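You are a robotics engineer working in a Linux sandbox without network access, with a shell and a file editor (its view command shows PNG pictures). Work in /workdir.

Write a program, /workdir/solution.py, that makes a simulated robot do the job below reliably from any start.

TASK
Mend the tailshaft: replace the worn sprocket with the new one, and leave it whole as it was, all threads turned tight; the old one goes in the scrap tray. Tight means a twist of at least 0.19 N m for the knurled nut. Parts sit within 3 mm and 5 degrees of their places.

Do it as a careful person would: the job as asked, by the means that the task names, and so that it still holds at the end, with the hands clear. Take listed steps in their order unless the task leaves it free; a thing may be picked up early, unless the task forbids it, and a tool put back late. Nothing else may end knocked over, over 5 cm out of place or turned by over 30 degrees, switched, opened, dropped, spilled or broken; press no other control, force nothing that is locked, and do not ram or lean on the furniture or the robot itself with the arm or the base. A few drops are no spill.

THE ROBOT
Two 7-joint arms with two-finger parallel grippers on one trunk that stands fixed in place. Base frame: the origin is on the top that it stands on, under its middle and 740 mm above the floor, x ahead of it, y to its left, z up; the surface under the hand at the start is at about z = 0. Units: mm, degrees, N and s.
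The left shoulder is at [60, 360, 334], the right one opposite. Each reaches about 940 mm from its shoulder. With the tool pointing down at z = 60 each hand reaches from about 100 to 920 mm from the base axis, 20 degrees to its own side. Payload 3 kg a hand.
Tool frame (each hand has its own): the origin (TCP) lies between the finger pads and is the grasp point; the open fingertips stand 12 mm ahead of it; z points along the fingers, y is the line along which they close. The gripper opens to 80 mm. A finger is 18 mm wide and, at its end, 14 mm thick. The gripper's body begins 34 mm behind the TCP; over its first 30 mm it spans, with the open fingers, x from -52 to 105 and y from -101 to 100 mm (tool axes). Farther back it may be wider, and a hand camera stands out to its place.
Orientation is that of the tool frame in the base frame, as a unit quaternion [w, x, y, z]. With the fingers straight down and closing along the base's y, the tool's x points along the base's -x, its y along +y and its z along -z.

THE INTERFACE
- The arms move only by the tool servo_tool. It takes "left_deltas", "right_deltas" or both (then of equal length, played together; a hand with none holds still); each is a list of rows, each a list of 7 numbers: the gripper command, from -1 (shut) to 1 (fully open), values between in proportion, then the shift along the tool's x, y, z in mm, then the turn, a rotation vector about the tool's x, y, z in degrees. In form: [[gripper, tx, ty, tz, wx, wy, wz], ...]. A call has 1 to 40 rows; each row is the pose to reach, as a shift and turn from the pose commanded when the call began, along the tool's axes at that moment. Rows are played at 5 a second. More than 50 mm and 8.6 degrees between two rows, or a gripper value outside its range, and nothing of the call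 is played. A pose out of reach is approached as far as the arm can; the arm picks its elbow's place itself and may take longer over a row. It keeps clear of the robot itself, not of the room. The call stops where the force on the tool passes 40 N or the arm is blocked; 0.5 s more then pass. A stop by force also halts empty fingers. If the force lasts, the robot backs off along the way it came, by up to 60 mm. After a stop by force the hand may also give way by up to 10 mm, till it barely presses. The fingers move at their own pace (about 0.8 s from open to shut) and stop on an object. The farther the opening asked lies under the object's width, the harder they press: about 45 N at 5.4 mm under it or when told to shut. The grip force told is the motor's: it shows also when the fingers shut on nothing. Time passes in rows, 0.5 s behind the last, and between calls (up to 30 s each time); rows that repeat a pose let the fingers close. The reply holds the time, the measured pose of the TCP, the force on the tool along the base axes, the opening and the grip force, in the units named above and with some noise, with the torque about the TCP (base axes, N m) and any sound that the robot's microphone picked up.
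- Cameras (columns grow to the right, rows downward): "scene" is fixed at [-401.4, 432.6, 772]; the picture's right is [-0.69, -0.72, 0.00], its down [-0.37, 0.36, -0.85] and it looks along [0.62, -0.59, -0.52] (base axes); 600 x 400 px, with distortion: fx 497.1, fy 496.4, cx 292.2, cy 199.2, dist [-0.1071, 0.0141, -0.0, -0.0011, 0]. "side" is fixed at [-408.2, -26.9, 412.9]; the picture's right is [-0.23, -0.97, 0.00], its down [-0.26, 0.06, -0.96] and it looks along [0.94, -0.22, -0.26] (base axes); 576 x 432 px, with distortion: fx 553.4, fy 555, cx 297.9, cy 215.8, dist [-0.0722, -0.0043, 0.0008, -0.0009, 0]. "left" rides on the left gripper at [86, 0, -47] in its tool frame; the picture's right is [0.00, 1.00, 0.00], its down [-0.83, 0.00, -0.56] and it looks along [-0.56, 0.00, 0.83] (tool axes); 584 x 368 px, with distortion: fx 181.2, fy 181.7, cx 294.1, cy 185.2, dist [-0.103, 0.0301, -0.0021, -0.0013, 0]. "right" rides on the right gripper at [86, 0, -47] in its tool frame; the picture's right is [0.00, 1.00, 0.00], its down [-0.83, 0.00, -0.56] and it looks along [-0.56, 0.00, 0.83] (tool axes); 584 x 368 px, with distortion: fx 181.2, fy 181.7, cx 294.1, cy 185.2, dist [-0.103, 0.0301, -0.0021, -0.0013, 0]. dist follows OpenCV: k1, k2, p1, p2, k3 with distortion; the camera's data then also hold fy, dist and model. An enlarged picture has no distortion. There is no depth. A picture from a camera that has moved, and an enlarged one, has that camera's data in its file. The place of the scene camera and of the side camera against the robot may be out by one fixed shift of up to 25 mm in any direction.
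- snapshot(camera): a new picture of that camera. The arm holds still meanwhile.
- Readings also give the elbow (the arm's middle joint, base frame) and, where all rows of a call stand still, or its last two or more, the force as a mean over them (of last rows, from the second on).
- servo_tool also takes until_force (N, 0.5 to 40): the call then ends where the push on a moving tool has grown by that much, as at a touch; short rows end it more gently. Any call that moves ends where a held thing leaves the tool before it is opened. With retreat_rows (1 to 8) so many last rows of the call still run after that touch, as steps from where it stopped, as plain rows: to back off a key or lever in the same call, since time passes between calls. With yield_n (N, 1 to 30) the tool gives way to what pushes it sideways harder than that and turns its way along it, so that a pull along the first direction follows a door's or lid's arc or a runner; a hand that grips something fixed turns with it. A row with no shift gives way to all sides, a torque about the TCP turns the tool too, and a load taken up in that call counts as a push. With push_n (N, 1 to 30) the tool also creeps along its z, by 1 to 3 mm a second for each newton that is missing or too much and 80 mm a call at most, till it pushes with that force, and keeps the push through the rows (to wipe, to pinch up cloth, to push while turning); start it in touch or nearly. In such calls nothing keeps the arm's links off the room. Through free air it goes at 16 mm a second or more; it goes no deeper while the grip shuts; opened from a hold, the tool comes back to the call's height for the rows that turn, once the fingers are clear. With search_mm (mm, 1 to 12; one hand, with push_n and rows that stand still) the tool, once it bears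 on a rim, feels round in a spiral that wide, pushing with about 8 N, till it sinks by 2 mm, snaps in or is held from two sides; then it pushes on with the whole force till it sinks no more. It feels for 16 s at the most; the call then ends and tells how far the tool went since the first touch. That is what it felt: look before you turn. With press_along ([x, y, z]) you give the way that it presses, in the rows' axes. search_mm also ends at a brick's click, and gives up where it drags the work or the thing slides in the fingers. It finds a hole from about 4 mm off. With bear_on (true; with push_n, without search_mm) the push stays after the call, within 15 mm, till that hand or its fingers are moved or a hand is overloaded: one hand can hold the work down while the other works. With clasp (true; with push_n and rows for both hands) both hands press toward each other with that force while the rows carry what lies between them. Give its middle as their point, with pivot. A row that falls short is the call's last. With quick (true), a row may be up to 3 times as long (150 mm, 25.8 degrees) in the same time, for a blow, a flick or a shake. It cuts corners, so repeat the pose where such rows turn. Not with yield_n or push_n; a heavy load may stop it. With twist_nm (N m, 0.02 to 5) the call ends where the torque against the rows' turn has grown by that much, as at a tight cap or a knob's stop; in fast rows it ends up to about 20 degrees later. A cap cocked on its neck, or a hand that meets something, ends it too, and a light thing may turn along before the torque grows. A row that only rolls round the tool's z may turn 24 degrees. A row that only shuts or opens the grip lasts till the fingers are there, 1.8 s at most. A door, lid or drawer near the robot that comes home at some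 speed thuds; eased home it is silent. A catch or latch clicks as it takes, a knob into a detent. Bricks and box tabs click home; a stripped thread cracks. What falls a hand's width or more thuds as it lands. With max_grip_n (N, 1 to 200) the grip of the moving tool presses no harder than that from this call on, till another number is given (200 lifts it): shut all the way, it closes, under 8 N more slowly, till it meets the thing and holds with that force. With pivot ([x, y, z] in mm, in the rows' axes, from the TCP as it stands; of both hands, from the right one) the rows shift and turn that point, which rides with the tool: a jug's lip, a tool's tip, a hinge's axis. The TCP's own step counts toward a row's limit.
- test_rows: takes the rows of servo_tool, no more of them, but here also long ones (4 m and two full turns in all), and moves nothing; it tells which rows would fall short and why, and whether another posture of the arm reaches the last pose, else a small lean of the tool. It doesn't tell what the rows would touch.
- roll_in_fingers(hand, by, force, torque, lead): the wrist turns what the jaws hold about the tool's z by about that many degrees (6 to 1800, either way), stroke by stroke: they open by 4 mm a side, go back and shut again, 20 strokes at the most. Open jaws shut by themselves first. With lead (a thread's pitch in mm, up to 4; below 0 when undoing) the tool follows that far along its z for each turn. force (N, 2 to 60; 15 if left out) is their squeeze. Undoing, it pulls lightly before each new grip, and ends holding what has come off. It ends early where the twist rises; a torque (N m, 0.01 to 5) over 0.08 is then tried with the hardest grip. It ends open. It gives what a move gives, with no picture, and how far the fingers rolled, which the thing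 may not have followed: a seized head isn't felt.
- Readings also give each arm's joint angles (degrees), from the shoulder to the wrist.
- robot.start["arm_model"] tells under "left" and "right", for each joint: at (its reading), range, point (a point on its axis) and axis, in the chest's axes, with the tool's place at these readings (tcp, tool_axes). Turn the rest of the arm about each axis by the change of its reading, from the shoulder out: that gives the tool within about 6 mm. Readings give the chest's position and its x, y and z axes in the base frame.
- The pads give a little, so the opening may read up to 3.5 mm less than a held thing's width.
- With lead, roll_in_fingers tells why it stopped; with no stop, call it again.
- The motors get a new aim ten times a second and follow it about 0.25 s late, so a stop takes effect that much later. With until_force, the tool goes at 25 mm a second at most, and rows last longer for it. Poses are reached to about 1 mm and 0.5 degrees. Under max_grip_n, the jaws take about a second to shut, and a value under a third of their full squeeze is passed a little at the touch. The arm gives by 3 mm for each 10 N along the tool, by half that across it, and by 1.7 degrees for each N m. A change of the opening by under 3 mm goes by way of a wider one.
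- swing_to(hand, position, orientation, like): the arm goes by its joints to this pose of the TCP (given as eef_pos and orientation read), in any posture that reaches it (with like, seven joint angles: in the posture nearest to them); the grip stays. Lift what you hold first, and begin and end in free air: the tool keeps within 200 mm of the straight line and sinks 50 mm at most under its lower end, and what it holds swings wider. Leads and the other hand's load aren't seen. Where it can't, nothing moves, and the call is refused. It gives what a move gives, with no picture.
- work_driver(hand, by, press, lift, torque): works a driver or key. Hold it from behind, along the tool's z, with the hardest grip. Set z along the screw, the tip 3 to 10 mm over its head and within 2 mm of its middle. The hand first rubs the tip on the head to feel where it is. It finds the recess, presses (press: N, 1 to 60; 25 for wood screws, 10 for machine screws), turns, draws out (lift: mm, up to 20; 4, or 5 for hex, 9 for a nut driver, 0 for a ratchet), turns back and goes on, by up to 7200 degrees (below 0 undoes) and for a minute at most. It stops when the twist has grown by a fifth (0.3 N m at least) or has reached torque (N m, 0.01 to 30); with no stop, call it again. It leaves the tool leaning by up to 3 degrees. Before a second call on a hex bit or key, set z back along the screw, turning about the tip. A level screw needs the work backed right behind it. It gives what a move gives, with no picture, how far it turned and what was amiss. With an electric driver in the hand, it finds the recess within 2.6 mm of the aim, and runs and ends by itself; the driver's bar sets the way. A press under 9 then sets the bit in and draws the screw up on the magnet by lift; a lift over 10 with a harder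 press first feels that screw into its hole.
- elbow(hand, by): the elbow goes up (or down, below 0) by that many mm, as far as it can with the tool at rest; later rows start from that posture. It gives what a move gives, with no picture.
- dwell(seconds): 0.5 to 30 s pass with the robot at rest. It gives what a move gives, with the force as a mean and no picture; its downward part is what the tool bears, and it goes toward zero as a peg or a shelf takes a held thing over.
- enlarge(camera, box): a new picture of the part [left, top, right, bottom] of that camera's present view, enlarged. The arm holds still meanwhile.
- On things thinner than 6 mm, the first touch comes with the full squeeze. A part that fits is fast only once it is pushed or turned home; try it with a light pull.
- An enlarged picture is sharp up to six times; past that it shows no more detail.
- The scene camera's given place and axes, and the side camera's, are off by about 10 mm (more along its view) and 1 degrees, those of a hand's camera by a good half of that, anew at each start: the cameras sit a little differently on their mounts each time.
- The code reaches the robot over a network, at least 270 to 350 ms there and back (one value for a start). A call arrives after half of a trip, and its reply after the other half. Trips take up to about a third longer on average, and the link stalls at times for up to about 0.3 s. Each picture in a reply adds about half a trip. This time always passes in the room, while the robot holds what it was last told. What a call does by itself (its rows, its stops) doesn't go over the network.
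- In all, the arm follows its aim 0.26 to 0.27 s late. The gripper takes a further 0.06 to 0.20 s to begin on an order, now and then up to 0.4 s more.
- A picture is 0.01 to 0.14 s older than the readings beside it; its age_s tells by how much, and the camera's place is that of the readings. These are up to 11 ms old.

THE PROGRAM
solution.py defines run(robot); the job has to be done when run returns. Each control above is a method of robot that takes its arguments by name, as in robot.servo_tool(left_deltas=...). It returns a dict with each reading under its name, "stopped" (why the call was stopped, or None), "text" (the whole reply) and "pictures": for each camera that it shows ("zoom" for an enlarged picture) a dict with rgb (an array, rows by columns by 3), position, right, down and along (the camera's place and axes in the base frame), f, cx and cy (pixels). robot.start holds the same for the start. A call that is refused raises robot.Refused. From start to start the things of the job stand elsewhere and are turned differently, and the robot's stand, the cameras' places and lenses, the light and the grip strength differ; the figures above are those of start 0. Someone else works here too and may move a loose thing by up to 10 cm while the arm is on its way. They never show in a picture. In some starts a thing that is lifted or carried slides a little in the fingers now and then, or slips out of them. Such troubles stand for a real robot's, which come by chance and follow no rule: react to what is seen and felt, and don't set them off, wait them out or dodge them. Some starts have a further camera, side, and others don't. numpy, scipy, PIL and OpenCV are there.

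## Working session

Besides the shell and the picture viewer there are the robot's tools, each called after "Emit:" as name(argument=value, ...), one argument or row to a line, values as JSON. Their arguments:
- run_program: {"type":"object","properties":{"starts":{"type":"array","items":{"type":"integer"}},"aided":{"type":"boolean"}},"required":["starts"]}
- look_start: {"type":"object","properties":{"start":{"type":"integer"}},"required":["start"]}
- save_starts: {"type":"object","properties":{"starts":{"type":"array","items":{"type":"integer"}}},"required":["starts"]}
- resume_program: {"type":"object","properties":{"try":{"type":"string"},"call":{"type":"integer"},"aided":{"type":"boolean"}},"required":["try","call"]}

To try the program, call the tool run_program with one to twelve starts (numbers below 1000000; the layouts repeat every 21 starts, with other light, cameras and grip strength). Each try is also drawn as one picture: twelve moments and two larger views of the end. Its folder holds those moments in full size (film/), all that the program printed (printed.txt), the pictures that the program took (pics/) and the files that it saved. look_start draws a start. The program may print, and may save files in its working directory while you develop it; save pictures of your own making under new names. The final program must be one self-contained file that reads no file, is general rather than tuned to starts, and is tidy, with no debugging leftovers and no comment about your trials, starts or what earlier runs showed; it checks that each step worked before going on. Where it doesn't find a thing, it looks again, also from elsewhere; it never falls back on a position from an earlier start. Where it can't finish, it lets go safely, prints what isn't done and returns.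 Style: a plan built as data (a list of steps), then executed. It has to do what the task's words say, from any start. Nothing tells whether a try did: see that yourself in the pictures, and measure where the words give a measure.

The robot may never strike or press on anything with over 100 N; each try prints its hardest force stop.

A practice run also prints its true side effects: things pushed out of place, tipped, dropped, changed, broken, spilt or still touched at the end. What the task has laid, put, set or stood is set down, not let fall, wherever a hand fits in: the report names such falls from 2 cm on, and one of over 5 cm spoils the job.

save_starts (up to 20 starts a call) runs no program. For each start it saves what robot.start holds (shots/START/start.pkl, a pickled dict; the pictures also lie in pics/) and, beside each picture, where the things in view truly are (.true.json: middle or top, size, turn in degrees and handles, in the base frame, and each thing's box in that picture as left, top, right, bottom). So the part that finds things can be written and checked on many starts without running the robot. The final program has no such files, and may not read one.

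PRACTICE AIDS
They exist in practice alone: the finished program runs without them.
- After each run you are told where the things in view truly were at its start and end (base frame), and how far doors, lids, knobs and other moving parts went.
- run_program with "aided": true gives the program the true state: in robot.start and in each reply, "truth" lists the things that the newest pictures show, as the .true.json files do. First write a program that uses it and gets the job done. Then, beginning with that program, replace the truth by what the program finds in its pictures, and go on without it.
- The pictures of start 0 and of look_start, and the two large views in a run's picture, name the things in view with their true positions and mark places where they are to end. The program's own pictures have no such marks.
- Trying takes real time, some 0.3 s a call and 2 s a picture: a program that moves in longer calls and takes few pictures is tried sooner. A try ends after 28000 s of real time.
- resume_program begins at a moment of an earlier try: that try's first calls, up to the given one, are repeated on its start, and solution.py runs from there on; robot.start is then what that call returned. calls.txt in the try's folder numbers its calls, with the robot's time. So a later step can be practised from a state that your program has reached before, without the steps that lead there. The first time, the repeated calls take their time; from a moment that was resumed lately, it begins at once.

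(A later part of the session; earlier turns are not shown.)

```bash
cd /workdir; cat src/10_head.py src/15_parts.py src/60_vision.py
```

```text
"""Mend the tailshaft: strip the shaft, scrap the worn sprocket, fit the new one, rebuild and tighten.

Units are mm, degrees, N and s. A tool pose is (x, y, z, azimuth, tilt): the hand's camera lies
toward the azimuth, and the fingers lean that way by the tilt. Leaning by 45 degrees lets the
tall shaft pass between the gripper's body and its camera.
"""
from collections import namedtuple
from contextlib import suppress
from functools import cached_property
from itertools import islice

import cv2
import numpy as np
from scipy import ndimage, optimize, spatial
from scipy.spatial.transform import Rotation

UP = np.array([0.0, 0.0, 1.0])
HANDS = ("left", "right")


class Trouble(Exception):
    """A step did not work; the message says what was seen or felt."""


class Refusal(Trouble):
    """The robot would not carry out a call."""


class Lost(Trouble):
    """A thing is nowhere to be seen."""


def wrap(angle, period=360.0):
    return (np.asarray(angle) + period / 2) % period - period / 2


def heading(angle):
    a = np.radians(angle)
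    return np.stack([np.cos(a), np.sin(a)], -1)


def bearing_of(vector):
    vector = np.asarray(vector)
    return np.degrees(np.arctan2(vector[..., 1], vector[..., 0]))


def to_local(xy, place):
    """Plane points in the frame of place = (x, y, yaw)."""
    c, s = heading(place[2])
    dx, dy = xy[..., 0] - place[0], xy[..., 1] - place[1]
    return c * dx + s * dy, c * dy - s * dx


def from_local(points, place):
    """Points (..., 3) of a thing that stands at place = (x, y, yaw), in the base frame."""
    place = np.asarray(place, float)
    a = np.radians(place[..., 2:3])
    x, y, z = np.moveaxis(np.asarray(points, float), -1, 0)
    px = place[..., 0:1] + np.cos(a) * x - np.sin(a) * y
    py = place[..., 1:2] + np.sin(a) * x + np.cos(a) * y
    return np.stack([px, py, z + 0 * px], -1)


def placed(points, place):
    """The same for place = (x, y, z, yaw)."""
    return from_local(points, place[..., [0, 1, 3]]) + place[..., None, 2:3] * UP


def other(hand):
    return "left" if hand == "right" else "right"


# ---------------------------------------------------------------- the parts

# bore: its radius, or half its side where it is square. seat: height of the part's underside on the shaft.
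Part = namedtuple("Part", "radius height bore square seat")
NUT, COLLAR, BEARING, SLEEVE = "knurled nut", "thrust collar", "shaft bearing", "spacer sleeve"
DISC, WORN, NEW = "guide disc", "worn sprocket", "new sprocket"
TRAY, SHAFT, BENCH, LEAFLET = "scrap tray", "tailshaft", "bench", "leaflet"
PARTS = {
    NUT: Part(17.6, 15.3, 6.7, False, 114.5),
    COLLAR: Part(13.0, 8.0, 7.7, False, 106.0),
    BEARING: Part(17.5, 12.0, 8.1, False, 94.0),
    SLEEVE: Part(14.0, 16.0, 7.7, False, 78.0),
    DISC: Part(28.0, 12.0, 9.3, True, 66.0),
    WORN: Part(35.0, 28.0, 9.3, True, 38.0),
    NEW: Part(35.0, 28.0, 9.3, True, 38.0),
}
# How a loose part may lie; only the nut's two faces differ.
UPRIGHT, UPSIDE_DOWN, ON_EDGE, LEANING = "upright", "upside down", "on edge", "leaning"
# The shaft is square up to its shoulder, round up to its step, and threaded above that.
PLATE_TOP, SHOULDER, STEP, SHAFT_TOP, THREAD_START, PITCH = 10.0, 75.5, 112.0, 130.0, 124.7, 1.75
HUB_RADIUS, TEETH_TOP, TOOTH_ANGLE = 20.7, 20.0, 30.0
BOSS_RADIUS, BOSS_HEIGHT = 11.0, 5.0  # under the nut
TRAY_HALF, TRAY_RIM, TRAY_FLOOR = (75.0, 60.0), 30.0, 4.0
LEAFLET_HALF, LEAFLET_SECTION = 210.0, np.array([[-96.5, 0], [38, 265], [96.5, 0]])  # a tent of card

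# tips: how far the fingers' lowest corner stays over the part's underside.
# period: the jaws meet the part alike after a turn of so many degrees.
# landing: the same hold with the hand leaning the other way, to tip the part over as it is set down.
# beyond: how far the part's middle lies beyond the usual grasp point, where the hand cannot get nearer.
Grasp = namedtuple("Grasp", "tilt tips width period fits_shaft landing beyond", defaults=[None, 0.0])
LOWEST_TIPS = 1.6


def snag_of(name):
    """The height of a part's underside where it may catch on its way down the shaft."""
    return THREAD_START if name == NUT else SHOULDER if PARTS[name].square else STEP


def finger_drop(tilt):
    """How far the fingers' lowest corner is under the TCP."""
    return heading(abs(tilt)) @ [12, 9]


def tipping_grasp(half_length, half_height, width, period, tilt, landing_tilt):
    grasp = Grasp(tilt, max(LOWEST_TIPS, half_height - finger_drop(tilt)), width, period, False)
    (ahead, _, up), (c, s) = grip_offset(grasp), heading(tilt - landing_tilt)
    tips = (ahead + half_length) * s - up * c - finger_drop(landing_tilt)
    return grasp._replace(landing=grasp._replace(tilt=landing_tilt, tips=max(LOWEST_TIPS, tips)))


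def near_side_grasps(grasps):
    """Those of the grasps that lean well, moved to the near side of the part."""
    return [grasp._replace(beyond=grasp.width / (6 if grasp.tilt > 0 else -4), fits_shaft=False)
            for grasp in grasps if grasp.tilt == 45 or grasp.tilt < -20]


def grasps_of(name, lie=UPRIGHT):
    """The ways to hold a part, the best first. One that cannot be tipped over where it lies is moved as it is."""
    part = PARTS[name]
    width = 2 * part.radius
    if lie == LEANING:
        return [grasp._replace(fits_shaft=False) for grasp in grasps_of(name)]
    if lie == UPSIDE_DOWN:
        return [tipping_grasp(part.radius, part.height / 2, width, 5, 47, -30)] + grasps_of(name, LEANING)
    if lie == ON_EDGE:
        return [tipping_grasp(part.height / 2, part.radius, width, period, tilt, landing) for period, tilt, landing in
                ((360, 30, -22), (360, 45, -22), (180, 30, -22), (180, 45, -22), (180, 15, -30), (180, 0, -30))]
    if name in (WORN, NEW):
        by_hub = [Grasp(tilt, TEETH_TOP + 1.2, 2 * HUB_RADIUS, 3, False) for tilt in (0, 20, 35, 45, 55, -15, -28)]
        return [Grasp(45, 6.5, width, TOOTH_ANGLE, True)] + by_hub + near_side_grasps(by_hub)
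    fitting = {NUT: [0], SLEEVE: [45], DISC: [45]}.get(name, [0, 45])
    tilts = fitting + [tilt for tilt in (0, 45, 25, -22) if tilt not in fitting]
    grasps = [Grasp(tilt, LOWEST_TIPS, width, 5, tilt in fitting) for tilt in tilts]
    return grasps + near_side_grasps(grasps)


def opening_for(grasp):
    return min(80.0, grasp.width + 16)


def grip_offset(grasp):
    """The middle of the part's underside from the TCP: toward the azimuth, to its left, up."""
    c, s = heading(abs(grasp.tilt))
    return np.array([max(0.0, 12.5 * s - 9 * c) + grasp.beyond, 0.0, -grasp.tips - finger_drop(grasp.tilt)])


def holding_poses(place, azimuths, tilt, offset):
    """The tool poses (n, 5) that have a part so held at place = (x, y, z, yaw)."""
    azimuths = np.atleast_1d(azimuths).astype(float)
    turns = np.stack([0 * azimuths, 0 * azimuths, azimuths], -1)
    position = place[:3] - from_local(offset[None], turns)[:, 0]
    return np.column_stack([position, azimuths, np.full_like(azimuths, tilt)])


def part_balls(name, tilt, offset):
    """Balls over a held part, in the tool frame."""
    part = PARTS[name]
    size = min(part.height / 2 + 2, part.radius)
    ring = (part.radius - size + 2) * heading(np.arange(0, 360, 45))
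    centres = np.column_stack([ring, np.full(8, part.height / 2)]) + offset
    return np.column_stack([centres @ tool_axes([0, 0, 0, 0, tilt]), np.full(8, size)])


# ---------------------------------------------------------------- pictures

def circle(radius, z, count=24):
    return np.column_stack([radius * heading(np.arange(count) * 360 / count), np.full(count, z)])


def patch(xs, ys, z):
    return np.array([[x, y, z] for x in xs for y in ys], float)


def round_edge(radius, z, count):
    """An outline: rows of a point on an edge and of the way that the edge runs there."""
    return np.hstack([circle(radius, z, count), circle(1, 0, count)[:, [1, 0, 2]] * [-1, 1, 0]])


def straight_edges(start, end, z, count, copies):
    """The outline of a straight edge and of its copies round the middle."""
    start, way = np.array([*start, z], float), np.array([*np.subtract(end, start), 0], float)
    turns = np.outer(np.arange(copies), [0, 0, 360 / copies])
    points = from_local(start + np.outer((np.arange(count) + 0.5) / count, way), turns)
    ways = from_local(np.tile(way / np.linalg.norm(way), (count, 1)), turns)
    return np.concatenate([points, ways], 2).reshape(-1, 6)


def rings_of(name):
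    """The round edges of a part's upper faces."""
    part = PARTS[name]
    if name in (WORN, NEW):
        return round_edge(HUB_RADIUS, part.height, 24)
    inner = [(part.bore, 32)] * (not part.square) + [(10.1, 24), (14.7, 24)] * (name == BEARING)
    return np.vstack([round_edge(radius, part.height, count) for radius, count in inner + [(part.radius - 0.4, 48)]])


def outline_of(name):
    """The edges of a thing's upper faces."""
    if name == SHAFT:
        return np.vstack([straight_edges((-48, 35), (48, 35), PLATE_TOP, 20, 2),
                          straight_edges((50, -33), (50, 33), PLATE_TOP, 12, 2),
                          straight_edges((53, 12), (73, 12), 5, 4, 2), straight_edges((53, -12), (73, -12), 5, 4, 2)])
    part, edges = PARTS[name], [rings_of(name)]
    if part.square:
        edges += [straight_edges((part.bore, -8), (part.bore, 8), part.height, 8, 4)]
    if name in (WORN, NEW):
        edges += [straight_edges((30.5, 4.9 * side), (34.5, 2.4 * side), TEETH_TOP, 2, 12) for side in (1, -1)]
    return np.vstack(edges)


def tipped(face, part, angle, yaw=0.0):
    """The outline of a face when the part is tipped by an angle toward the yaw, with its rim on the bench."""
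    turn = Rotation.from_euler("yz", [angle, yaw], degrees=True)
    middle = heading(abs(angle)) @ [part.height / 2, part.radius] * UP
    return np.hstack([turn.apply(face[:, :3] - part.height / 2 * UP) + middle, turn.apply(face[:, 3:])])


def lies_of(name):
    """How a loose part may lie: each way with its outline, and a weight for how well that fits.

    On edge, its top faces away from its x. The nut's boss is a faint edge, and so counts for more.
    """
    part, lies, faces = PARTS[name], [(UPRIGHT, outline_of(name), 1.0)], [rings_of(name)]
    if name == NUT:
        faces.append(np.vstack([round_edge(part.bore, part.height, 32), round_edge(BOSS_RADIUS, part.height, 32),
                                round_edge(part.radius - 0.4, part.height - BOSS_HEIGHT, 48)]))
        lies.append((UPSIDE_DOWN, faces[1], 1.25))
    lies += [(ON_EDGE, tipped(face, part, angle), 0.85) for face, angle in zip(faces, (-90, 90))]
    if name not in (WORN, NEW):
        lies += [(LEANING, tipped(face, part, 27, yaw), 0.8) for face in faces for yaw in range(0, 360, 45)]
    return lies


def paint_of(name):
    """How a thing looks from afar: rows of a colour, its weight and the points that have it."""
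    if name == SHAFT:
        return [("brown", 1.0, circle(31, 58, 12)), ("green", 1.0, circle(23, 78, 8)),
                ("ground", -0.5, circle(20, 40, 4)), ("ground", 0.2, circle(95, 0, 8))]
    if name == TRAY:
        def frame(a, b, z):
            return np.vstack([patch(np.linspace(-a, a, 5), (-b, b), z), patch((-a, a), (-b / 2, 0, b / 2), z)])
        return [("red", 0.3, frame(45, 32, TRAY_FLOOR)), ("red", 0.7, frame(69, 54, TRAY_RIM)),
                ("red", -0.7, frame(83, 68, TRAY_RIM))]
    if name == LEAFLET:
        xs, (front, ridge, _) = np.linspace(-1, 1, 7) * (LEAFLET_HALF - 8), LEAFLET_SECTION
        face = np.vstack([patch(xs, [y], z) for y, z in front + np.outer((0.04, 0.35, 0.65, 0.96), ridge - front)])
        round_it = np.vstack([patch(xs, [front[0] - 12], 0), patch(xs[[0, -1]] * 1.1, (-90, -50), 0)])
        return [("pale", 0.6, face), ("ground", -1.5, face), ("ground", 0.4, round_it)]
    part = PARTS[name]
    top = circle(0.75 * part.radius, TEETH_TOP if name in (WORN, NEW) else part.height, 8)
    ring = circle(part.radius + 9 + 0.4 * part.height, 0, 12)
    own = {NEW: "pale", WORN: "brown", COLLAR: "brown"}.get(name, "thing")
    return [(own, 0.3, top), ("thing", 0.7, top), ("thing", -1.0, ring)]


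def lattice(spans, step):
    axes = [np.arange(-round(span / step), round(span / step) + 1) * step for span in spans]
    return np.stack(np.meshgrid(*axes, indexing="ij"), -1).reshape(-1, len(spans))


class View:
    """A picture, with its camera's place put right by mount (shift, turn), and the balls that hide things."""

    def __init__(self, picture, mount, screens):
        self.picture, self.screens = picture, screens
        self.size = np.array(picture["rgb"].shape[1::-1])
        self.focus = np.array([picture["f"], picture.get("fy") or picture["f"]])
        self.middle = np.array([picture["cx"], picture["cy"]])
        self.distortion = np.zeros(5) if picture.get("dist") is None else np.array(picture["dist"], float)
        axes = np.column_stack([picture[key] for key in ("right", "down", "along")])
        self.position = picture["position"] + axes @ mount[:3]
        self.axes = axes @ Rotation.from_rotvec(mount[3:], degrees=True).as_matrix()

    def pixels(self, points):
        local = (points - self.position) @ self.axes
        x, y = (local[..., k] / np.maximum(local[..., 2], 1) for k in (0, 1))
        if self.distortion.any():
            k1, k2, p1, p2, k3 = self.distortion
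            r2 = x * x + y * y
            gain = 1 + r2 * (k1 + r2 * (k2 + r2 * k3)) + 2 * (p1 * y + p2 * x)
            x, y = x * gain + p2 * r2, y * gain + p1 * r2
        return np.stack([x, y], -1) * self.focus + self.middle

    def unscreened(self, points):
        sight, centres = points - self.position, self.screens[:, :3] - self.position
        length = np.linalg.norm(sight, axis=1, keepdims=True)
        ahead = sight / length @ centres.T
        nearest = np.clip(ahead, 0, length)
        return ((centres ** 2).sum(1) + nearest * (nearest - 2 * ahead) > self.screens[:, 3] ** 2).all(1)

    def sees(self, points):
        pixels = self.pixels(points)
        return ((pixels > 2) & (pixels < self.size - 3)).all(1) & self.unscreened(points)

    @cached_property
    def colours(self):
        """Masks of a wide picture, with a blank border. Colours are taken relative to the blue bench."""
        grid = np.mgrid[:self.size[1]:4, :self.size[0]:4][::-1].reshape(2, -1).T + 1.5
        lens = np.array([[self.focus[0], 0, self.middle[0]], [0, self.focus[1], self.middle[1]], [0, 0, 1]])
        flat = cv2.undistortPoints(grid[:, None], lens, self.distortion)[:, 0]
        rays = np.column_stack([flat, np.ones(len(flat))]) @ self.axes.T
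        useful = self.unscreened(self.position + 2000 * rays) & (rays[:, 2] < -0.25 * np.linalg.norm(rays, axis=1))
        useful &= grid[:, 1] < 0.85 * self.size[1]  # the gripper's body fills the rest
        useful = useful.reshape(-(-self.size[1] // 4), -1).repeat(4, 0).repeat(4, 1)[:self.size[1], :self.size[0]]
        r, g, b = np.moveaxis(np.log(cv2.GaussianBlur(self.picture["rgb"].astype(np.float32), (0, 0), 0.6) + 4), 2, 0)
        tones = np.dstack([b - r, g - (r + b) / 2, (r + g + b) / 3])
        blue = tones[useful & (np.abs(tones[..., 1] + 0.01) < 0.08) & (tones[..., 2] > 3.7) & (tones[..., 0] > 0.1)]
        if len(blue) < 2000:
            blue, useful = np.zeros((1, 3)), useful & False
        bench = np.median(blue[blue[:, 0] >= np.percentile(blue[:, 0], 90) - 0.12], axis=0)
        cool, green, light = np.moveaxis(tones - bench, 2, 0)
        red = (cool < -0.6) & (green < -0.13)
        masks = {"any": useful, "red": red, "brown": (cool < -0.55) & (green > -0.06),
                 "green": (green > 0.09) & (cool < -0.12),
                 "ground": red | (cool > -0.15) & (cool < 0.25) & (np.abs(green) < 0.07) & (light > -1),
                 "pale": (cool < -0.2) & (cool > -0.6) & (np.abs(green - 0.04) < 0.08) & (light > 0.1)}
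        masks["thing"] = ~masks["ground"]
        return {name: np.pad(mask & useful, 1) for name, mask in masks.items()}

    def coloured(self, points, *names):
        columns, rows = np.moveaxis(np.clip(self.pixels(points) + 1.5, 0, self.size + 1).astype(int), -1, 0)
        return [self.colours[name][rows, columns] for name in names]

    def edges(self, blur):
        """For each pixel, how clearly an edge runs through it, as a vector at twice the edge's angle."""
        image = cv2.GaussianBlur(np.log(self.picture["rgb"].astype(np.float32) + 12), (0, 0), blur)
        dx, dy = (cv2.Sobel(image, -1, *order) * blur / 8 for order in ((1, 0), (0, 1)))
        xx, yy, xy = (dx * dx).sum(2), (dy * dy).sum(2), (dx * dy).sum(2)
        strongest = cv2.dilate(xx + yy, np.ones((2 * int(1.2 * blur + 0.5) + 1,) * 2))
        return np.dstack([yy - xx, -2 * xy]) / (strongest + 0.03 ** 2)[..., None]

    def edge_scores(self, edges, outline, places):
        at, ahead = (self.pixels(placed(points, places))
                     for points in (outline[:, :3], outline[:, :3] + 0.2 * outline[:, 3:]))
        dx, dy = np.moveaxis(ahead - at, -1, 0)
        found = cv2.remap(edges, at.astype(np.float32), None, cv2.INTER_LINEAR)
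        return ((found[..., 0] * (dx * dx - dy * dy) + found[..., 1] * 2 * dx * dy) / (dx * dx + dy * dy)).mean(1)

    def match(self, outline, place, reach, turn=0.0, depth=0.0):
        """The place (x, y, z, yaw) near the given one where the outline fits best, and how well (0 to 1).

        It may shift level by reach, turn by turn, and seem nearer or farther by the share depth.
        """
        seen = self.sees(placed(outline[:, :3], place))
        if seen.mean() < 0.5:
            return place, 0.0
        size, outline, level = np.hypot(*outline[:, :2].T).max(), outline[seen], place[2]
        spans = np.array([reach, reach, depth * size, np.radians(turn) * size])
        for step in (max(1.0, size / 22), 0.5, 0.15):
            sight = place[:3] + outline[:, 2].mean() * UP - self.position
            moves = np.array([[1, 0, 0, 0], [0, 1, 0, 0], [*(sight / size), 0], [0, 0, 0, np.degrees(1 / size)]])
            edges = self.edges(max(0.9, max(0.9 * step, 0.4) * self.focus[0] / (sight @ self.axes[:, 2])))
            places = place + lattice(spans, step) @ moves
            scores = np.concatenate([self.edge_scores(edges, outline, some)
                                     for some in np.array_split(places, 1 + len(places) // 2000)])
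            place, spans = places[np.argmax(scores)], np.minimum(spans, 1.2 * step)
        sight = place[:3] + outline[:, 2].mean() * UP - self.position
        return place + np.append(sight, 0) * (level - place[2]) / sight[2], scores.max()


def likeness(views, paint, places):
    """How well a paint fits the wide views at each of the places (x, y, yaw)."""
    scores = np.zeros(len(places))
    for some in np.array_split(np.arange(len(places)), 1 + len(places) // 3000):
        for colour, weight, points in paint:
            spots = from_local(points, places[some])
            hits, seen = sum(np.sum(view.coloured(spots, colour, "any"), -1) for view in views)
            scores[some] += weight * hits / (seen + 0.15 * len(points))
    return scores


def peaks(places, scores, count, apart, turn):
    """The indices of the best places, leaving out those near a better one."""
    order, chosen = np.argsort(-scores), []
    while len(order) and len(chosen) < count:
        chosen.append(order[0])
        dx, dy, dyaw = (places[order] - places[order[0]]).T
        order = order[(np.hypot(dx, dy) > apart) | (np.abs(wrap(dyaw)) > turn)]
    return chosen


def sightings(views, name, area, step, period=0.0):
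    """The places (x, y, z, yaw) on the area's cells that look most like a thing, each with its score."""
    paint, cells = paint_of(name), int(step / CELL)
    size = max(np.hypot(*points[:, :2].T).max() for _, _, points in paint)
    turn = np.degrees(step / size) if period else 0.0
    yaws = np.arange(0, period, 1.5 * turn) if period else [0.0]
    spots = GRID[::cells, ::cells][area[::cells, ::cells]]
    if not len(spots):
        return []
    places = np.column_stack([np.repeat(spots, len(yaws), 0), np.tile(yaws, len(spots))])
    places = places[peaks(places, likeness(views, paint, places), 40, 2.2 * step, 2 * turn)]
    for share in (1.0, 0.4):
        tries = places[:, None] + lattice([1, 1, bool(period)], 0.5) * [step, step, turn] * share
        scores = likeness(views, paint, tries.reshape(-1, 3)).reshape(len(places), -1)
        best = scores >= scores.max(1, keepdims=True) - 0.01
        places, scores = (tries * best[..., None]).sum(1) / best.sum(1, keepdims=True), scores.max(1)
    return [(np.insert(places[i], 2, 0), scores[i]) for i in peaks(places, scores, 5, 0.7 * size, 180)]


def fit_mount(sights, centre):
    """A camera's error on its mount, from views of one point; also that point and the worst miss."""
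    def misses(values):
        mount, point, result = values[:6], np.append(values[6:], centre[2]), []
        for view, seen_at in sights:
            true = View(view.picture, mount, view.screens)
            mm_a_pixel = np.linalg.norm(point - true.position) / true.focus
            result.append((true.pixels(point) - view.pixels(seen_at)) * mm_a_pixel)
        return np.array(result)

    def residuals(values):
        return np.concatenate([misses(values).ravel() / 0.2, values[:3] / 4, values[3:6] / 0.5])

    values = optimize.least_squares(residuals, np.append(np.zeros(6), centre[:2]), diff_step=1e-4).x
    return values[:6], values[6:], np.abs(misses(values)).max()
```

```bash
cd /workdir; cat src/70_worker.py
```

```text
# ---------------------------------------------------------------- getting about and finding things

# turn: the part's yaw less the hand's azimuth.
Hold = namedtuple("Hold", "name hand grasp turn")
Fit = namedtuple("Fit", "quality place lie")
FAINT_MATCH, CLEAR_MATCH, SURE_MATCH = 0.25, 0.33, 0.5
LIKELY = {SHAFT: 0.45, TRAY: 0.6, LEAFLET: 0.6}


def poses_at(spots, z, azimuths, tilt):
    return np.array([[x, y, z, azimuth, tilt] for x, y in spots for azimuth in azimuths], float)


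def survey_poses():
    """Sets of high poses for each hand; a picture is taken from one pose of each set."""
    inner, outer = [(240, 190), (290, 190), (240, 250)], [(300, 310), (220, 380), (340, 380)]
    for spots, azimuths, tilt in ((inner, (180, 160, 200), 34), (inner + outer, (180, 150, 210), 0),
                                  (outer, (120, 140, 220, 240), 34), (inner, (90, 120, 240, 270), 25),
                                  ([(100, 190), (140, 230), (60, 170)], (90, 135, 180, 225, 270), 34)):
        for hand, side in zip(HANDS, (1, -1)):
            yield hand, poses_at(spots, 440, azimuths, tilt) * [1, side, 1, side, 1]


class Worker:
    """Moves the arms about, and finds things with the cameras on the hands."""

    def __init__(self, robot):
        self.arms = Arms(robot)
        self.room = Room({hand: self.arms.joints(hand) for hand in HANDS})
        self.planner = Planner(self.room, self.arms)
        self.first_pictures = {hand: (robot.start["pictures"][hand], self.arms.place(hand)) for hand in HANDS}
        self.mounts, self.hold, self.hand = {}, None, HANDS[0]

    def balls(self, hand):
        balls = tool_balls(self.arms.width(hand))
        if self.hold and self.hold.hand == hand:
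            return np.vstack([balls, part_balls(self.hold.name, self.hold.grasp.tilt, grip_offset(self.hold.grasp))])
        return balls

    def check_hold(self):
        if self.hold and self.arms.width(self.hold.hand) < self.hold.grasp.width - 12:
            name, position = self.hold.name, self.arms.place(self.hold.hand)[0]
            self.hold, self.room.places[name] = None, np.array([*position[:2], 0, 0])
            self.room.lost.add(name)
            raise Trouble(f"the {name} has left the fingers")

    def swing(self, hand, joints, pose=None):
        """Go to a posture by a clear route; False if there is none, or the robot does not follow it."""
        for attempt in range(3):
            routes = list(islice(self.planner.routes(hand, joints, self.balls(hand)), attempt + 1))
            if not routes:
                break
            with suppress(Refusal):
                arrived = all(self.arms.swing(hand, q, pose if q is routes[-1][-1] else None) for q in routes[-1])
                self.check_hold()
                if arrived or self.arms.reply["stopped"]:
                    return arrived
        return False

    def retire(self, hand):
        rest = self.planner.rest.get(hand)
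        if rest is not None and np.abs(self.arms.joints(hand) - rest).max() > 15 and not self.swing(hand, rest):
            raise Trouble(f"the {hand} arm found no way to its rest")

    def carry(self, stance):
        """Take the held part level, low and slowly to over a stance, as far as that goes."""
        poses, stop = self.planner.level_way(stance, self.balls(stance.hand)), None
        with suppress(Refusal):
            while len(poses) and not stop:
                stop, poses = self.arms.play(stance.hand, poses[:24]), poses[24:]
        self.check_hold()

    def approach(self, stance):
        """Go to the top of a stance's upright line; a stance that the robot cannot take is struck off."""
        self.retire(other(stance.hand))
        self.hand = stance.hand
        if self.hold:
            self.carry(stance)
        if (self.swing(stance.hand, stance.joints, raised(stance.pose, stance.rise))
                and (not stance.rise or self.arms.can_sink(stance.hand, stance.pose[2]))):
            return True
        self.planner.refused.append(stance)
        return False

    def look_from(self, hand, poses):
        return any(self.approach(stance) for stance in self.planner.stances(hand, poses, 0, self.balls(hand))[:4])

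    def view_of(self, hand, picture):
        screens = [MAST_BALLS]
        for each in HANDS:
            centres = arm_centres(each, self.arms.joints(each))
            screens.append(np.column_stack([centres, ARM_RADII + 12])[:-8 if each == hand else None])
        balls = self.balls(hand)
        balls = balls[np.linalg.norm(balls[:, :3] - CAMERA_AT, axis=1) > 45]
        screens.append(np.column_stack([tool_centres(*self.arms.place(hand), balls), balls[:, 3] + 2]))
        return View(picture, self.mounts.get(hand, np.zeros(6)), np.vstack(screens))

    def wide(self, hand):
        return self.view_of(hand, self.arms.call("snapshot", camera=hand)["pictures"][hand])

    def foreseen(self, hand):
        """The wide view that the hand's camera has now, without taking the picture."""
        picture, (first_position, first_axes) = self.first_pictures[hand]
        position, axes = self.arms.place(hand)
        turn = axes @ first_axes.T
        moved = {key: turn @ picture[key] for key in ("right", "down", "along")}
        return self.view_of(hand, {**picture, **moved,
                                   "position": position + turn @ (picture["position"] - first_position)})

    def close_up(self, hand, points, margin):
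        """An enlarged view of the points; None if they are out of sight."""
        view = self.foreseen(hand)
        if view.sees(points).mean() < 0.7:
            return None
        pixels = view.pixels((points[:, None] + circle(margin + 3, 0, 8)).reshape(-1, 3))
        low, high = pixels.min(0), pixels.max(0)
        half = view.size / 2 * np.clip(((high - low) / view.size).max(), 1 / 6, 0.95)
        middle = np.clip((low + high) / 2, half, view.size - half)
        box = np.concatenate([middle - half, middle + half]).round().astype(int).tolist()
        return self.view_of(hand, self.arms.call("enlarge", camera=hand, box=box)["pictures"]["zoom"])

    def depth_doubt(self, hand):
        return 0.03 if hand in self.mounts else 0.07

    def sight(self, hand, name, place, reach, turn=0.0):
        """A close view of an upright thing, and the place near the given one at which it shows; else None."""
        outline = outline_of(name)
        view = self.close_up(hand, placed(outline[:, :3], place), reach)
        found, quality = view.match(outline, place, reach, turn, self.depth_doubt(hand)) if view else (None, 0)
        return (view, found) if quality > CLEAR_MATCH else None

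    def best_fit(self, hand, name, place, reach):
        """How and where near a place a loose part most likely lies, by a close picture."""
        points = np.vstack([outline_of(name)[:, :3], 2 * PARTS[name].radius * UP])
        view = self.close_up(hand, placed(points, place), reach)
        best, top = Fit(0.0, place, UPRIGHT), 0.0
        for lie, outline, weight in lies_of(name) if view else []:
            if lie in (ON_EDGE, LEANING) and top > 0.55 or lie == LEANING and top < 0.2:
                break
            guess, turn = place, 45.0 * (PARTS[name].square and lie == UPRIGHT)
            if lie == ON_EDGE:
                facing_camera = bearing_of((view.position - place[:3]) * outline[:, 0].mean())
                guess, turn = np.append(place[:3], facing_camera), 70.0
            found, quality = view.match(outline, guess, reach, turn, self.depth_doubt(hand))
            score = quality * weight * (1.1 if lie == self.room.lies[name] else 1.0)
            if score > top:
                best, top = Fit(quality * min(weight, 1.0), found, lie), score
        return best

    def accept(self, name, fit):
        """Note where and how a part lies if the fit is clear, else that it is lost; gives which."""
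        if fit.quality <= CLEAR_MATCH:
            self.room.lost.add(name)
            return False
        self.room.places[name], self.room.lies[name] = fit.place, fit.lie
        self.room.lost.discard(name)
        return True

    def likely_places(self, views, name, area):
        step, period = {LEAFLET: (20, 360), TRAY: (15, 180)}.get(name, (CELL, 0))
        return [place for place, score in sightings(views, name, area, step, period)
                if score > LIKELY.get(name, 0.4)]

    def survey(self):
        """Find the shaft, the new sprocket, the tray, and what stands in the way."""
        room, views = self.room, []

        def take_in(view):
            views.append(view)
            room.add_view(view.coloured(cells_at(0), "ground")[0])

        for hand in HANDS:
            take_in(self.view_of(hand, self.first_pictures[hand][0]))
        for hand, poses in survey_poses():
            if not self.look_from(hand, poses):
                continue
            take_in(self.wide(hand))
            if len(views) < 4:
                continue
            self.take_stock(views)
            if {SHAFT, NEW, TRAY} <= set(room.places) and (room.leaflet is not None or len(views) > 5):
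                return
        missing = [name for name in (SHAFT, NEW, TRAY) if name not in room.places]
        if missing:
            raise Trouble("no picture shows the " + " or the ".join(missing))

    def take_stock(self, views):
        room = self.room
        hidden = (room.off_bench < -40) & ~room.seen_low & (room.under_robot > 70)
        for place in self.likely_places(views, LEAFLET, hidden)[:1]:
            room.leaflet = place[[0, 1, 3]]
            room.add_view(room.seen_low)
        for place in self.likely_places(views, TRAY, room.off_bench < 0)[:1]:
            room.places[TRAY] = place
        for name, top in ((SHAFT, NUT), (NEW, NEW)):
            for place in [] if name in room.places else self.likely_places(views, name, room.vacant(name)):
                place[2] = PARTS[top].seat if name == SHAFT else 0
                hands = sorted(HANDS, key=lambda hand: np.linalg.norm(self.foreseen(hand).position - place[:3]))
                sights = (self.sight(hand, top, place, 22, 45.0 * PARTS[top].square) for hand in hands)
                seen = next(filter(None, sights), None)
                if seen:
                    room.places[name] = seen[1]
                    break
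        if SHAFT in room.places and NUT not in room.places:
            room.set_shaft(room.places[SHAFT][:2], 0.0)

    def calibrate(self, hand, name):
        """Find how the hand's camera sits, from views of a part from several sides; gives the part's place."""
        place, top, sights, used = self.room.places[name].copy(), PARTS[name].height * UP, [], []
        for tilt, height in ((30, 120), (45, 45), (0, 45), (0, 45), (45, 45), (20, 60), (0, 70), (35, 80)):
            poses = poses_at([place[:2]], place[2] + top[2] + height, range(0, 360, 15), tilt)
            stances = self.planner.stances(hand, poses, 0, self.balls(hand))
            earlier = [azimuth for each, azimuth in used if each == tilt]
            stances.sort(key=lambda s: s.cost - 0.2 * min([150, *np.abs(wrap(s.pose[3] - earlier))]))
            stance = next((stance for stance in stances[:3] if self.approach(stance)), None)
            if stance is None:
                continue
            self.arms.call("dwell", seconds=0.5)
            seen = self.sight(hand, name, place, 18, 45.0 * PARTS[name].square)
            if seen:
                used.append((tilt, stance.pose[3]))
                sights.append((seen[0], seen[1][:3] + top))
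                mount, place[:2], miss = fit_mount(sights, place[:3] + top)
                if len(sights) >= 5 and miss < 0.8:
                    self.mounts[hand] = mount
                    return np.append(place[:3], seen[1][3])
        raise Trouble(f"the views of the {name} from the {hand} hand do not agree")

    def find_on_shaft(self, hand, name):
        """Whether a picture shows a part on the shaft, home or caught higher up."""
        part, shaft, outline = PARTS[name], self.room.places[SHAFT], outline_of(name)
        places = [shaft + [0, 0, height, 0] for height in (part.seat, snag_of(name), SHAFT_TOP)]
        view = self.close_up(hand, np.vstack([placed(outline[:, :3], place) for place in places]), 3)
        screens, fits = view and view.screens, [(shaft, 0.0)]
        for place in places if view else []:
            stem = [[*shaft[:2], z, 7.5] for z in np.arange(place[2] + part.height + 8, SHAFT_TOP, 4)]
            view.screens = np.vstack([screens] + stem)
            fits.append(view.match(outline, place, 2, 45.0 * part.square))
        place, quality = max(fits, key=lambda fit: fit[1])
        return self.accept(name, Fit(quality, np.array([*shaft[:2], *place[2:]]), UPRIGHT))

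    def find_tray(self, view):
        """Whether a wide view shows the tray near where it last stood."""
        near = np.hypot(*np.moveaxis(GRID - self.room.places[TRAY][:2], -1, 0)) < 200
        for place in self.likely_places([view], TRAY, near)[:1]:
            if view.sees(placed(circle(70, TRAY_RIM), place)).mean() > 0.7:
                self.room.places[TRAY] = place
                return True
        return False

    def find_about(self, hand, name):
        """Whether a wide picture and close ones show a loose part; faint signs of it are looked at from above."""
        room, part, view, signs = self.room, PARTS[name], self.wide(hand), []
        view.screens = np.vstack([view.screens, room.stack_balls()])
        self.find_tray(view)
        in_sight = distance_from(~view.coloured(cells_at(part.height), "any")[0]) > part.radius / 2
        places = self.likely_places([view], name, room.vacant(name) & in_sight)
        for place in sorted(places, key=lambda place: np.hypot(*(place - room.places[name])[:2])):
            place[2] = TRAY_FLOOR * room.in_tray(place)
            signs.append(self.best_fit(hand, name, place, 14))
            if signs[-1].quality > SURE_MATCH:
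                return self.accept(name, signs[-1])
        signs.sort(key=lambda sign: -sign.quality)
        for place in [sign.place for sign in signs[:2] if sign.quality > FAINT_MATCH]:
            poses = [poses_at([place[:2]], z, range(0, 360, 30), tilt) for z, tilt in ((110, 25), (200, 30))]
            if (any(self.look_from(each, some) for some in poses for each in (hand, other(hand)))
                    and self.accept(name, self.best_fit(self.hand, name, place, 18))):
                return True
        return False

    def lookouts(self, last):
        """Hands and sets of poses from which to seek a thing: here, over its last place, and all over the bench."""
        yield self.hand, None
        spots = last + np.vstack([[0, 0], 60 * heading(np.arange(0, 360, 90))])
        for z, azimuths in ((230, (180, 210, 150)), (300, (90, 120, 60)), (300, (270, 240, 300))):
            yield self.hand, poses_at(spots, z, azimuths, 30)
        yield from survey_poses()
        spots = GRID[::60, ::60][self.room.off_bench[::60, ::60] < -60]
        for spot in sorted(spots[np.hypot(*spots.T) > 400], key=lambda spot: np.hypot(*(spot - last))):
            yield HANDS[int(spot[1] < 0)], poses_at([spot], 330, range(0, 360, 30), 30)

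    def search(self, name):
        """Look for a thing that is not where it was thought to be."""
        last = self.room.places[name][:2]
        by_shaft = np.hypot(*(last - self.room.places[SHAFT][:2])) < 30
        for hand, poses in self.lookouts(last):
            if poses is not None and not self.look_from(hand, poses):
                continue
            if name == TRAY:
                found = self.find_tray(self.wide(hand))
            else:
                found = by_shaft and self.find_on_shaft(hand, name) or self.find_about(hand, name)
            if found:
                return
        raise Lost(f"no picture shows the {name}")
```

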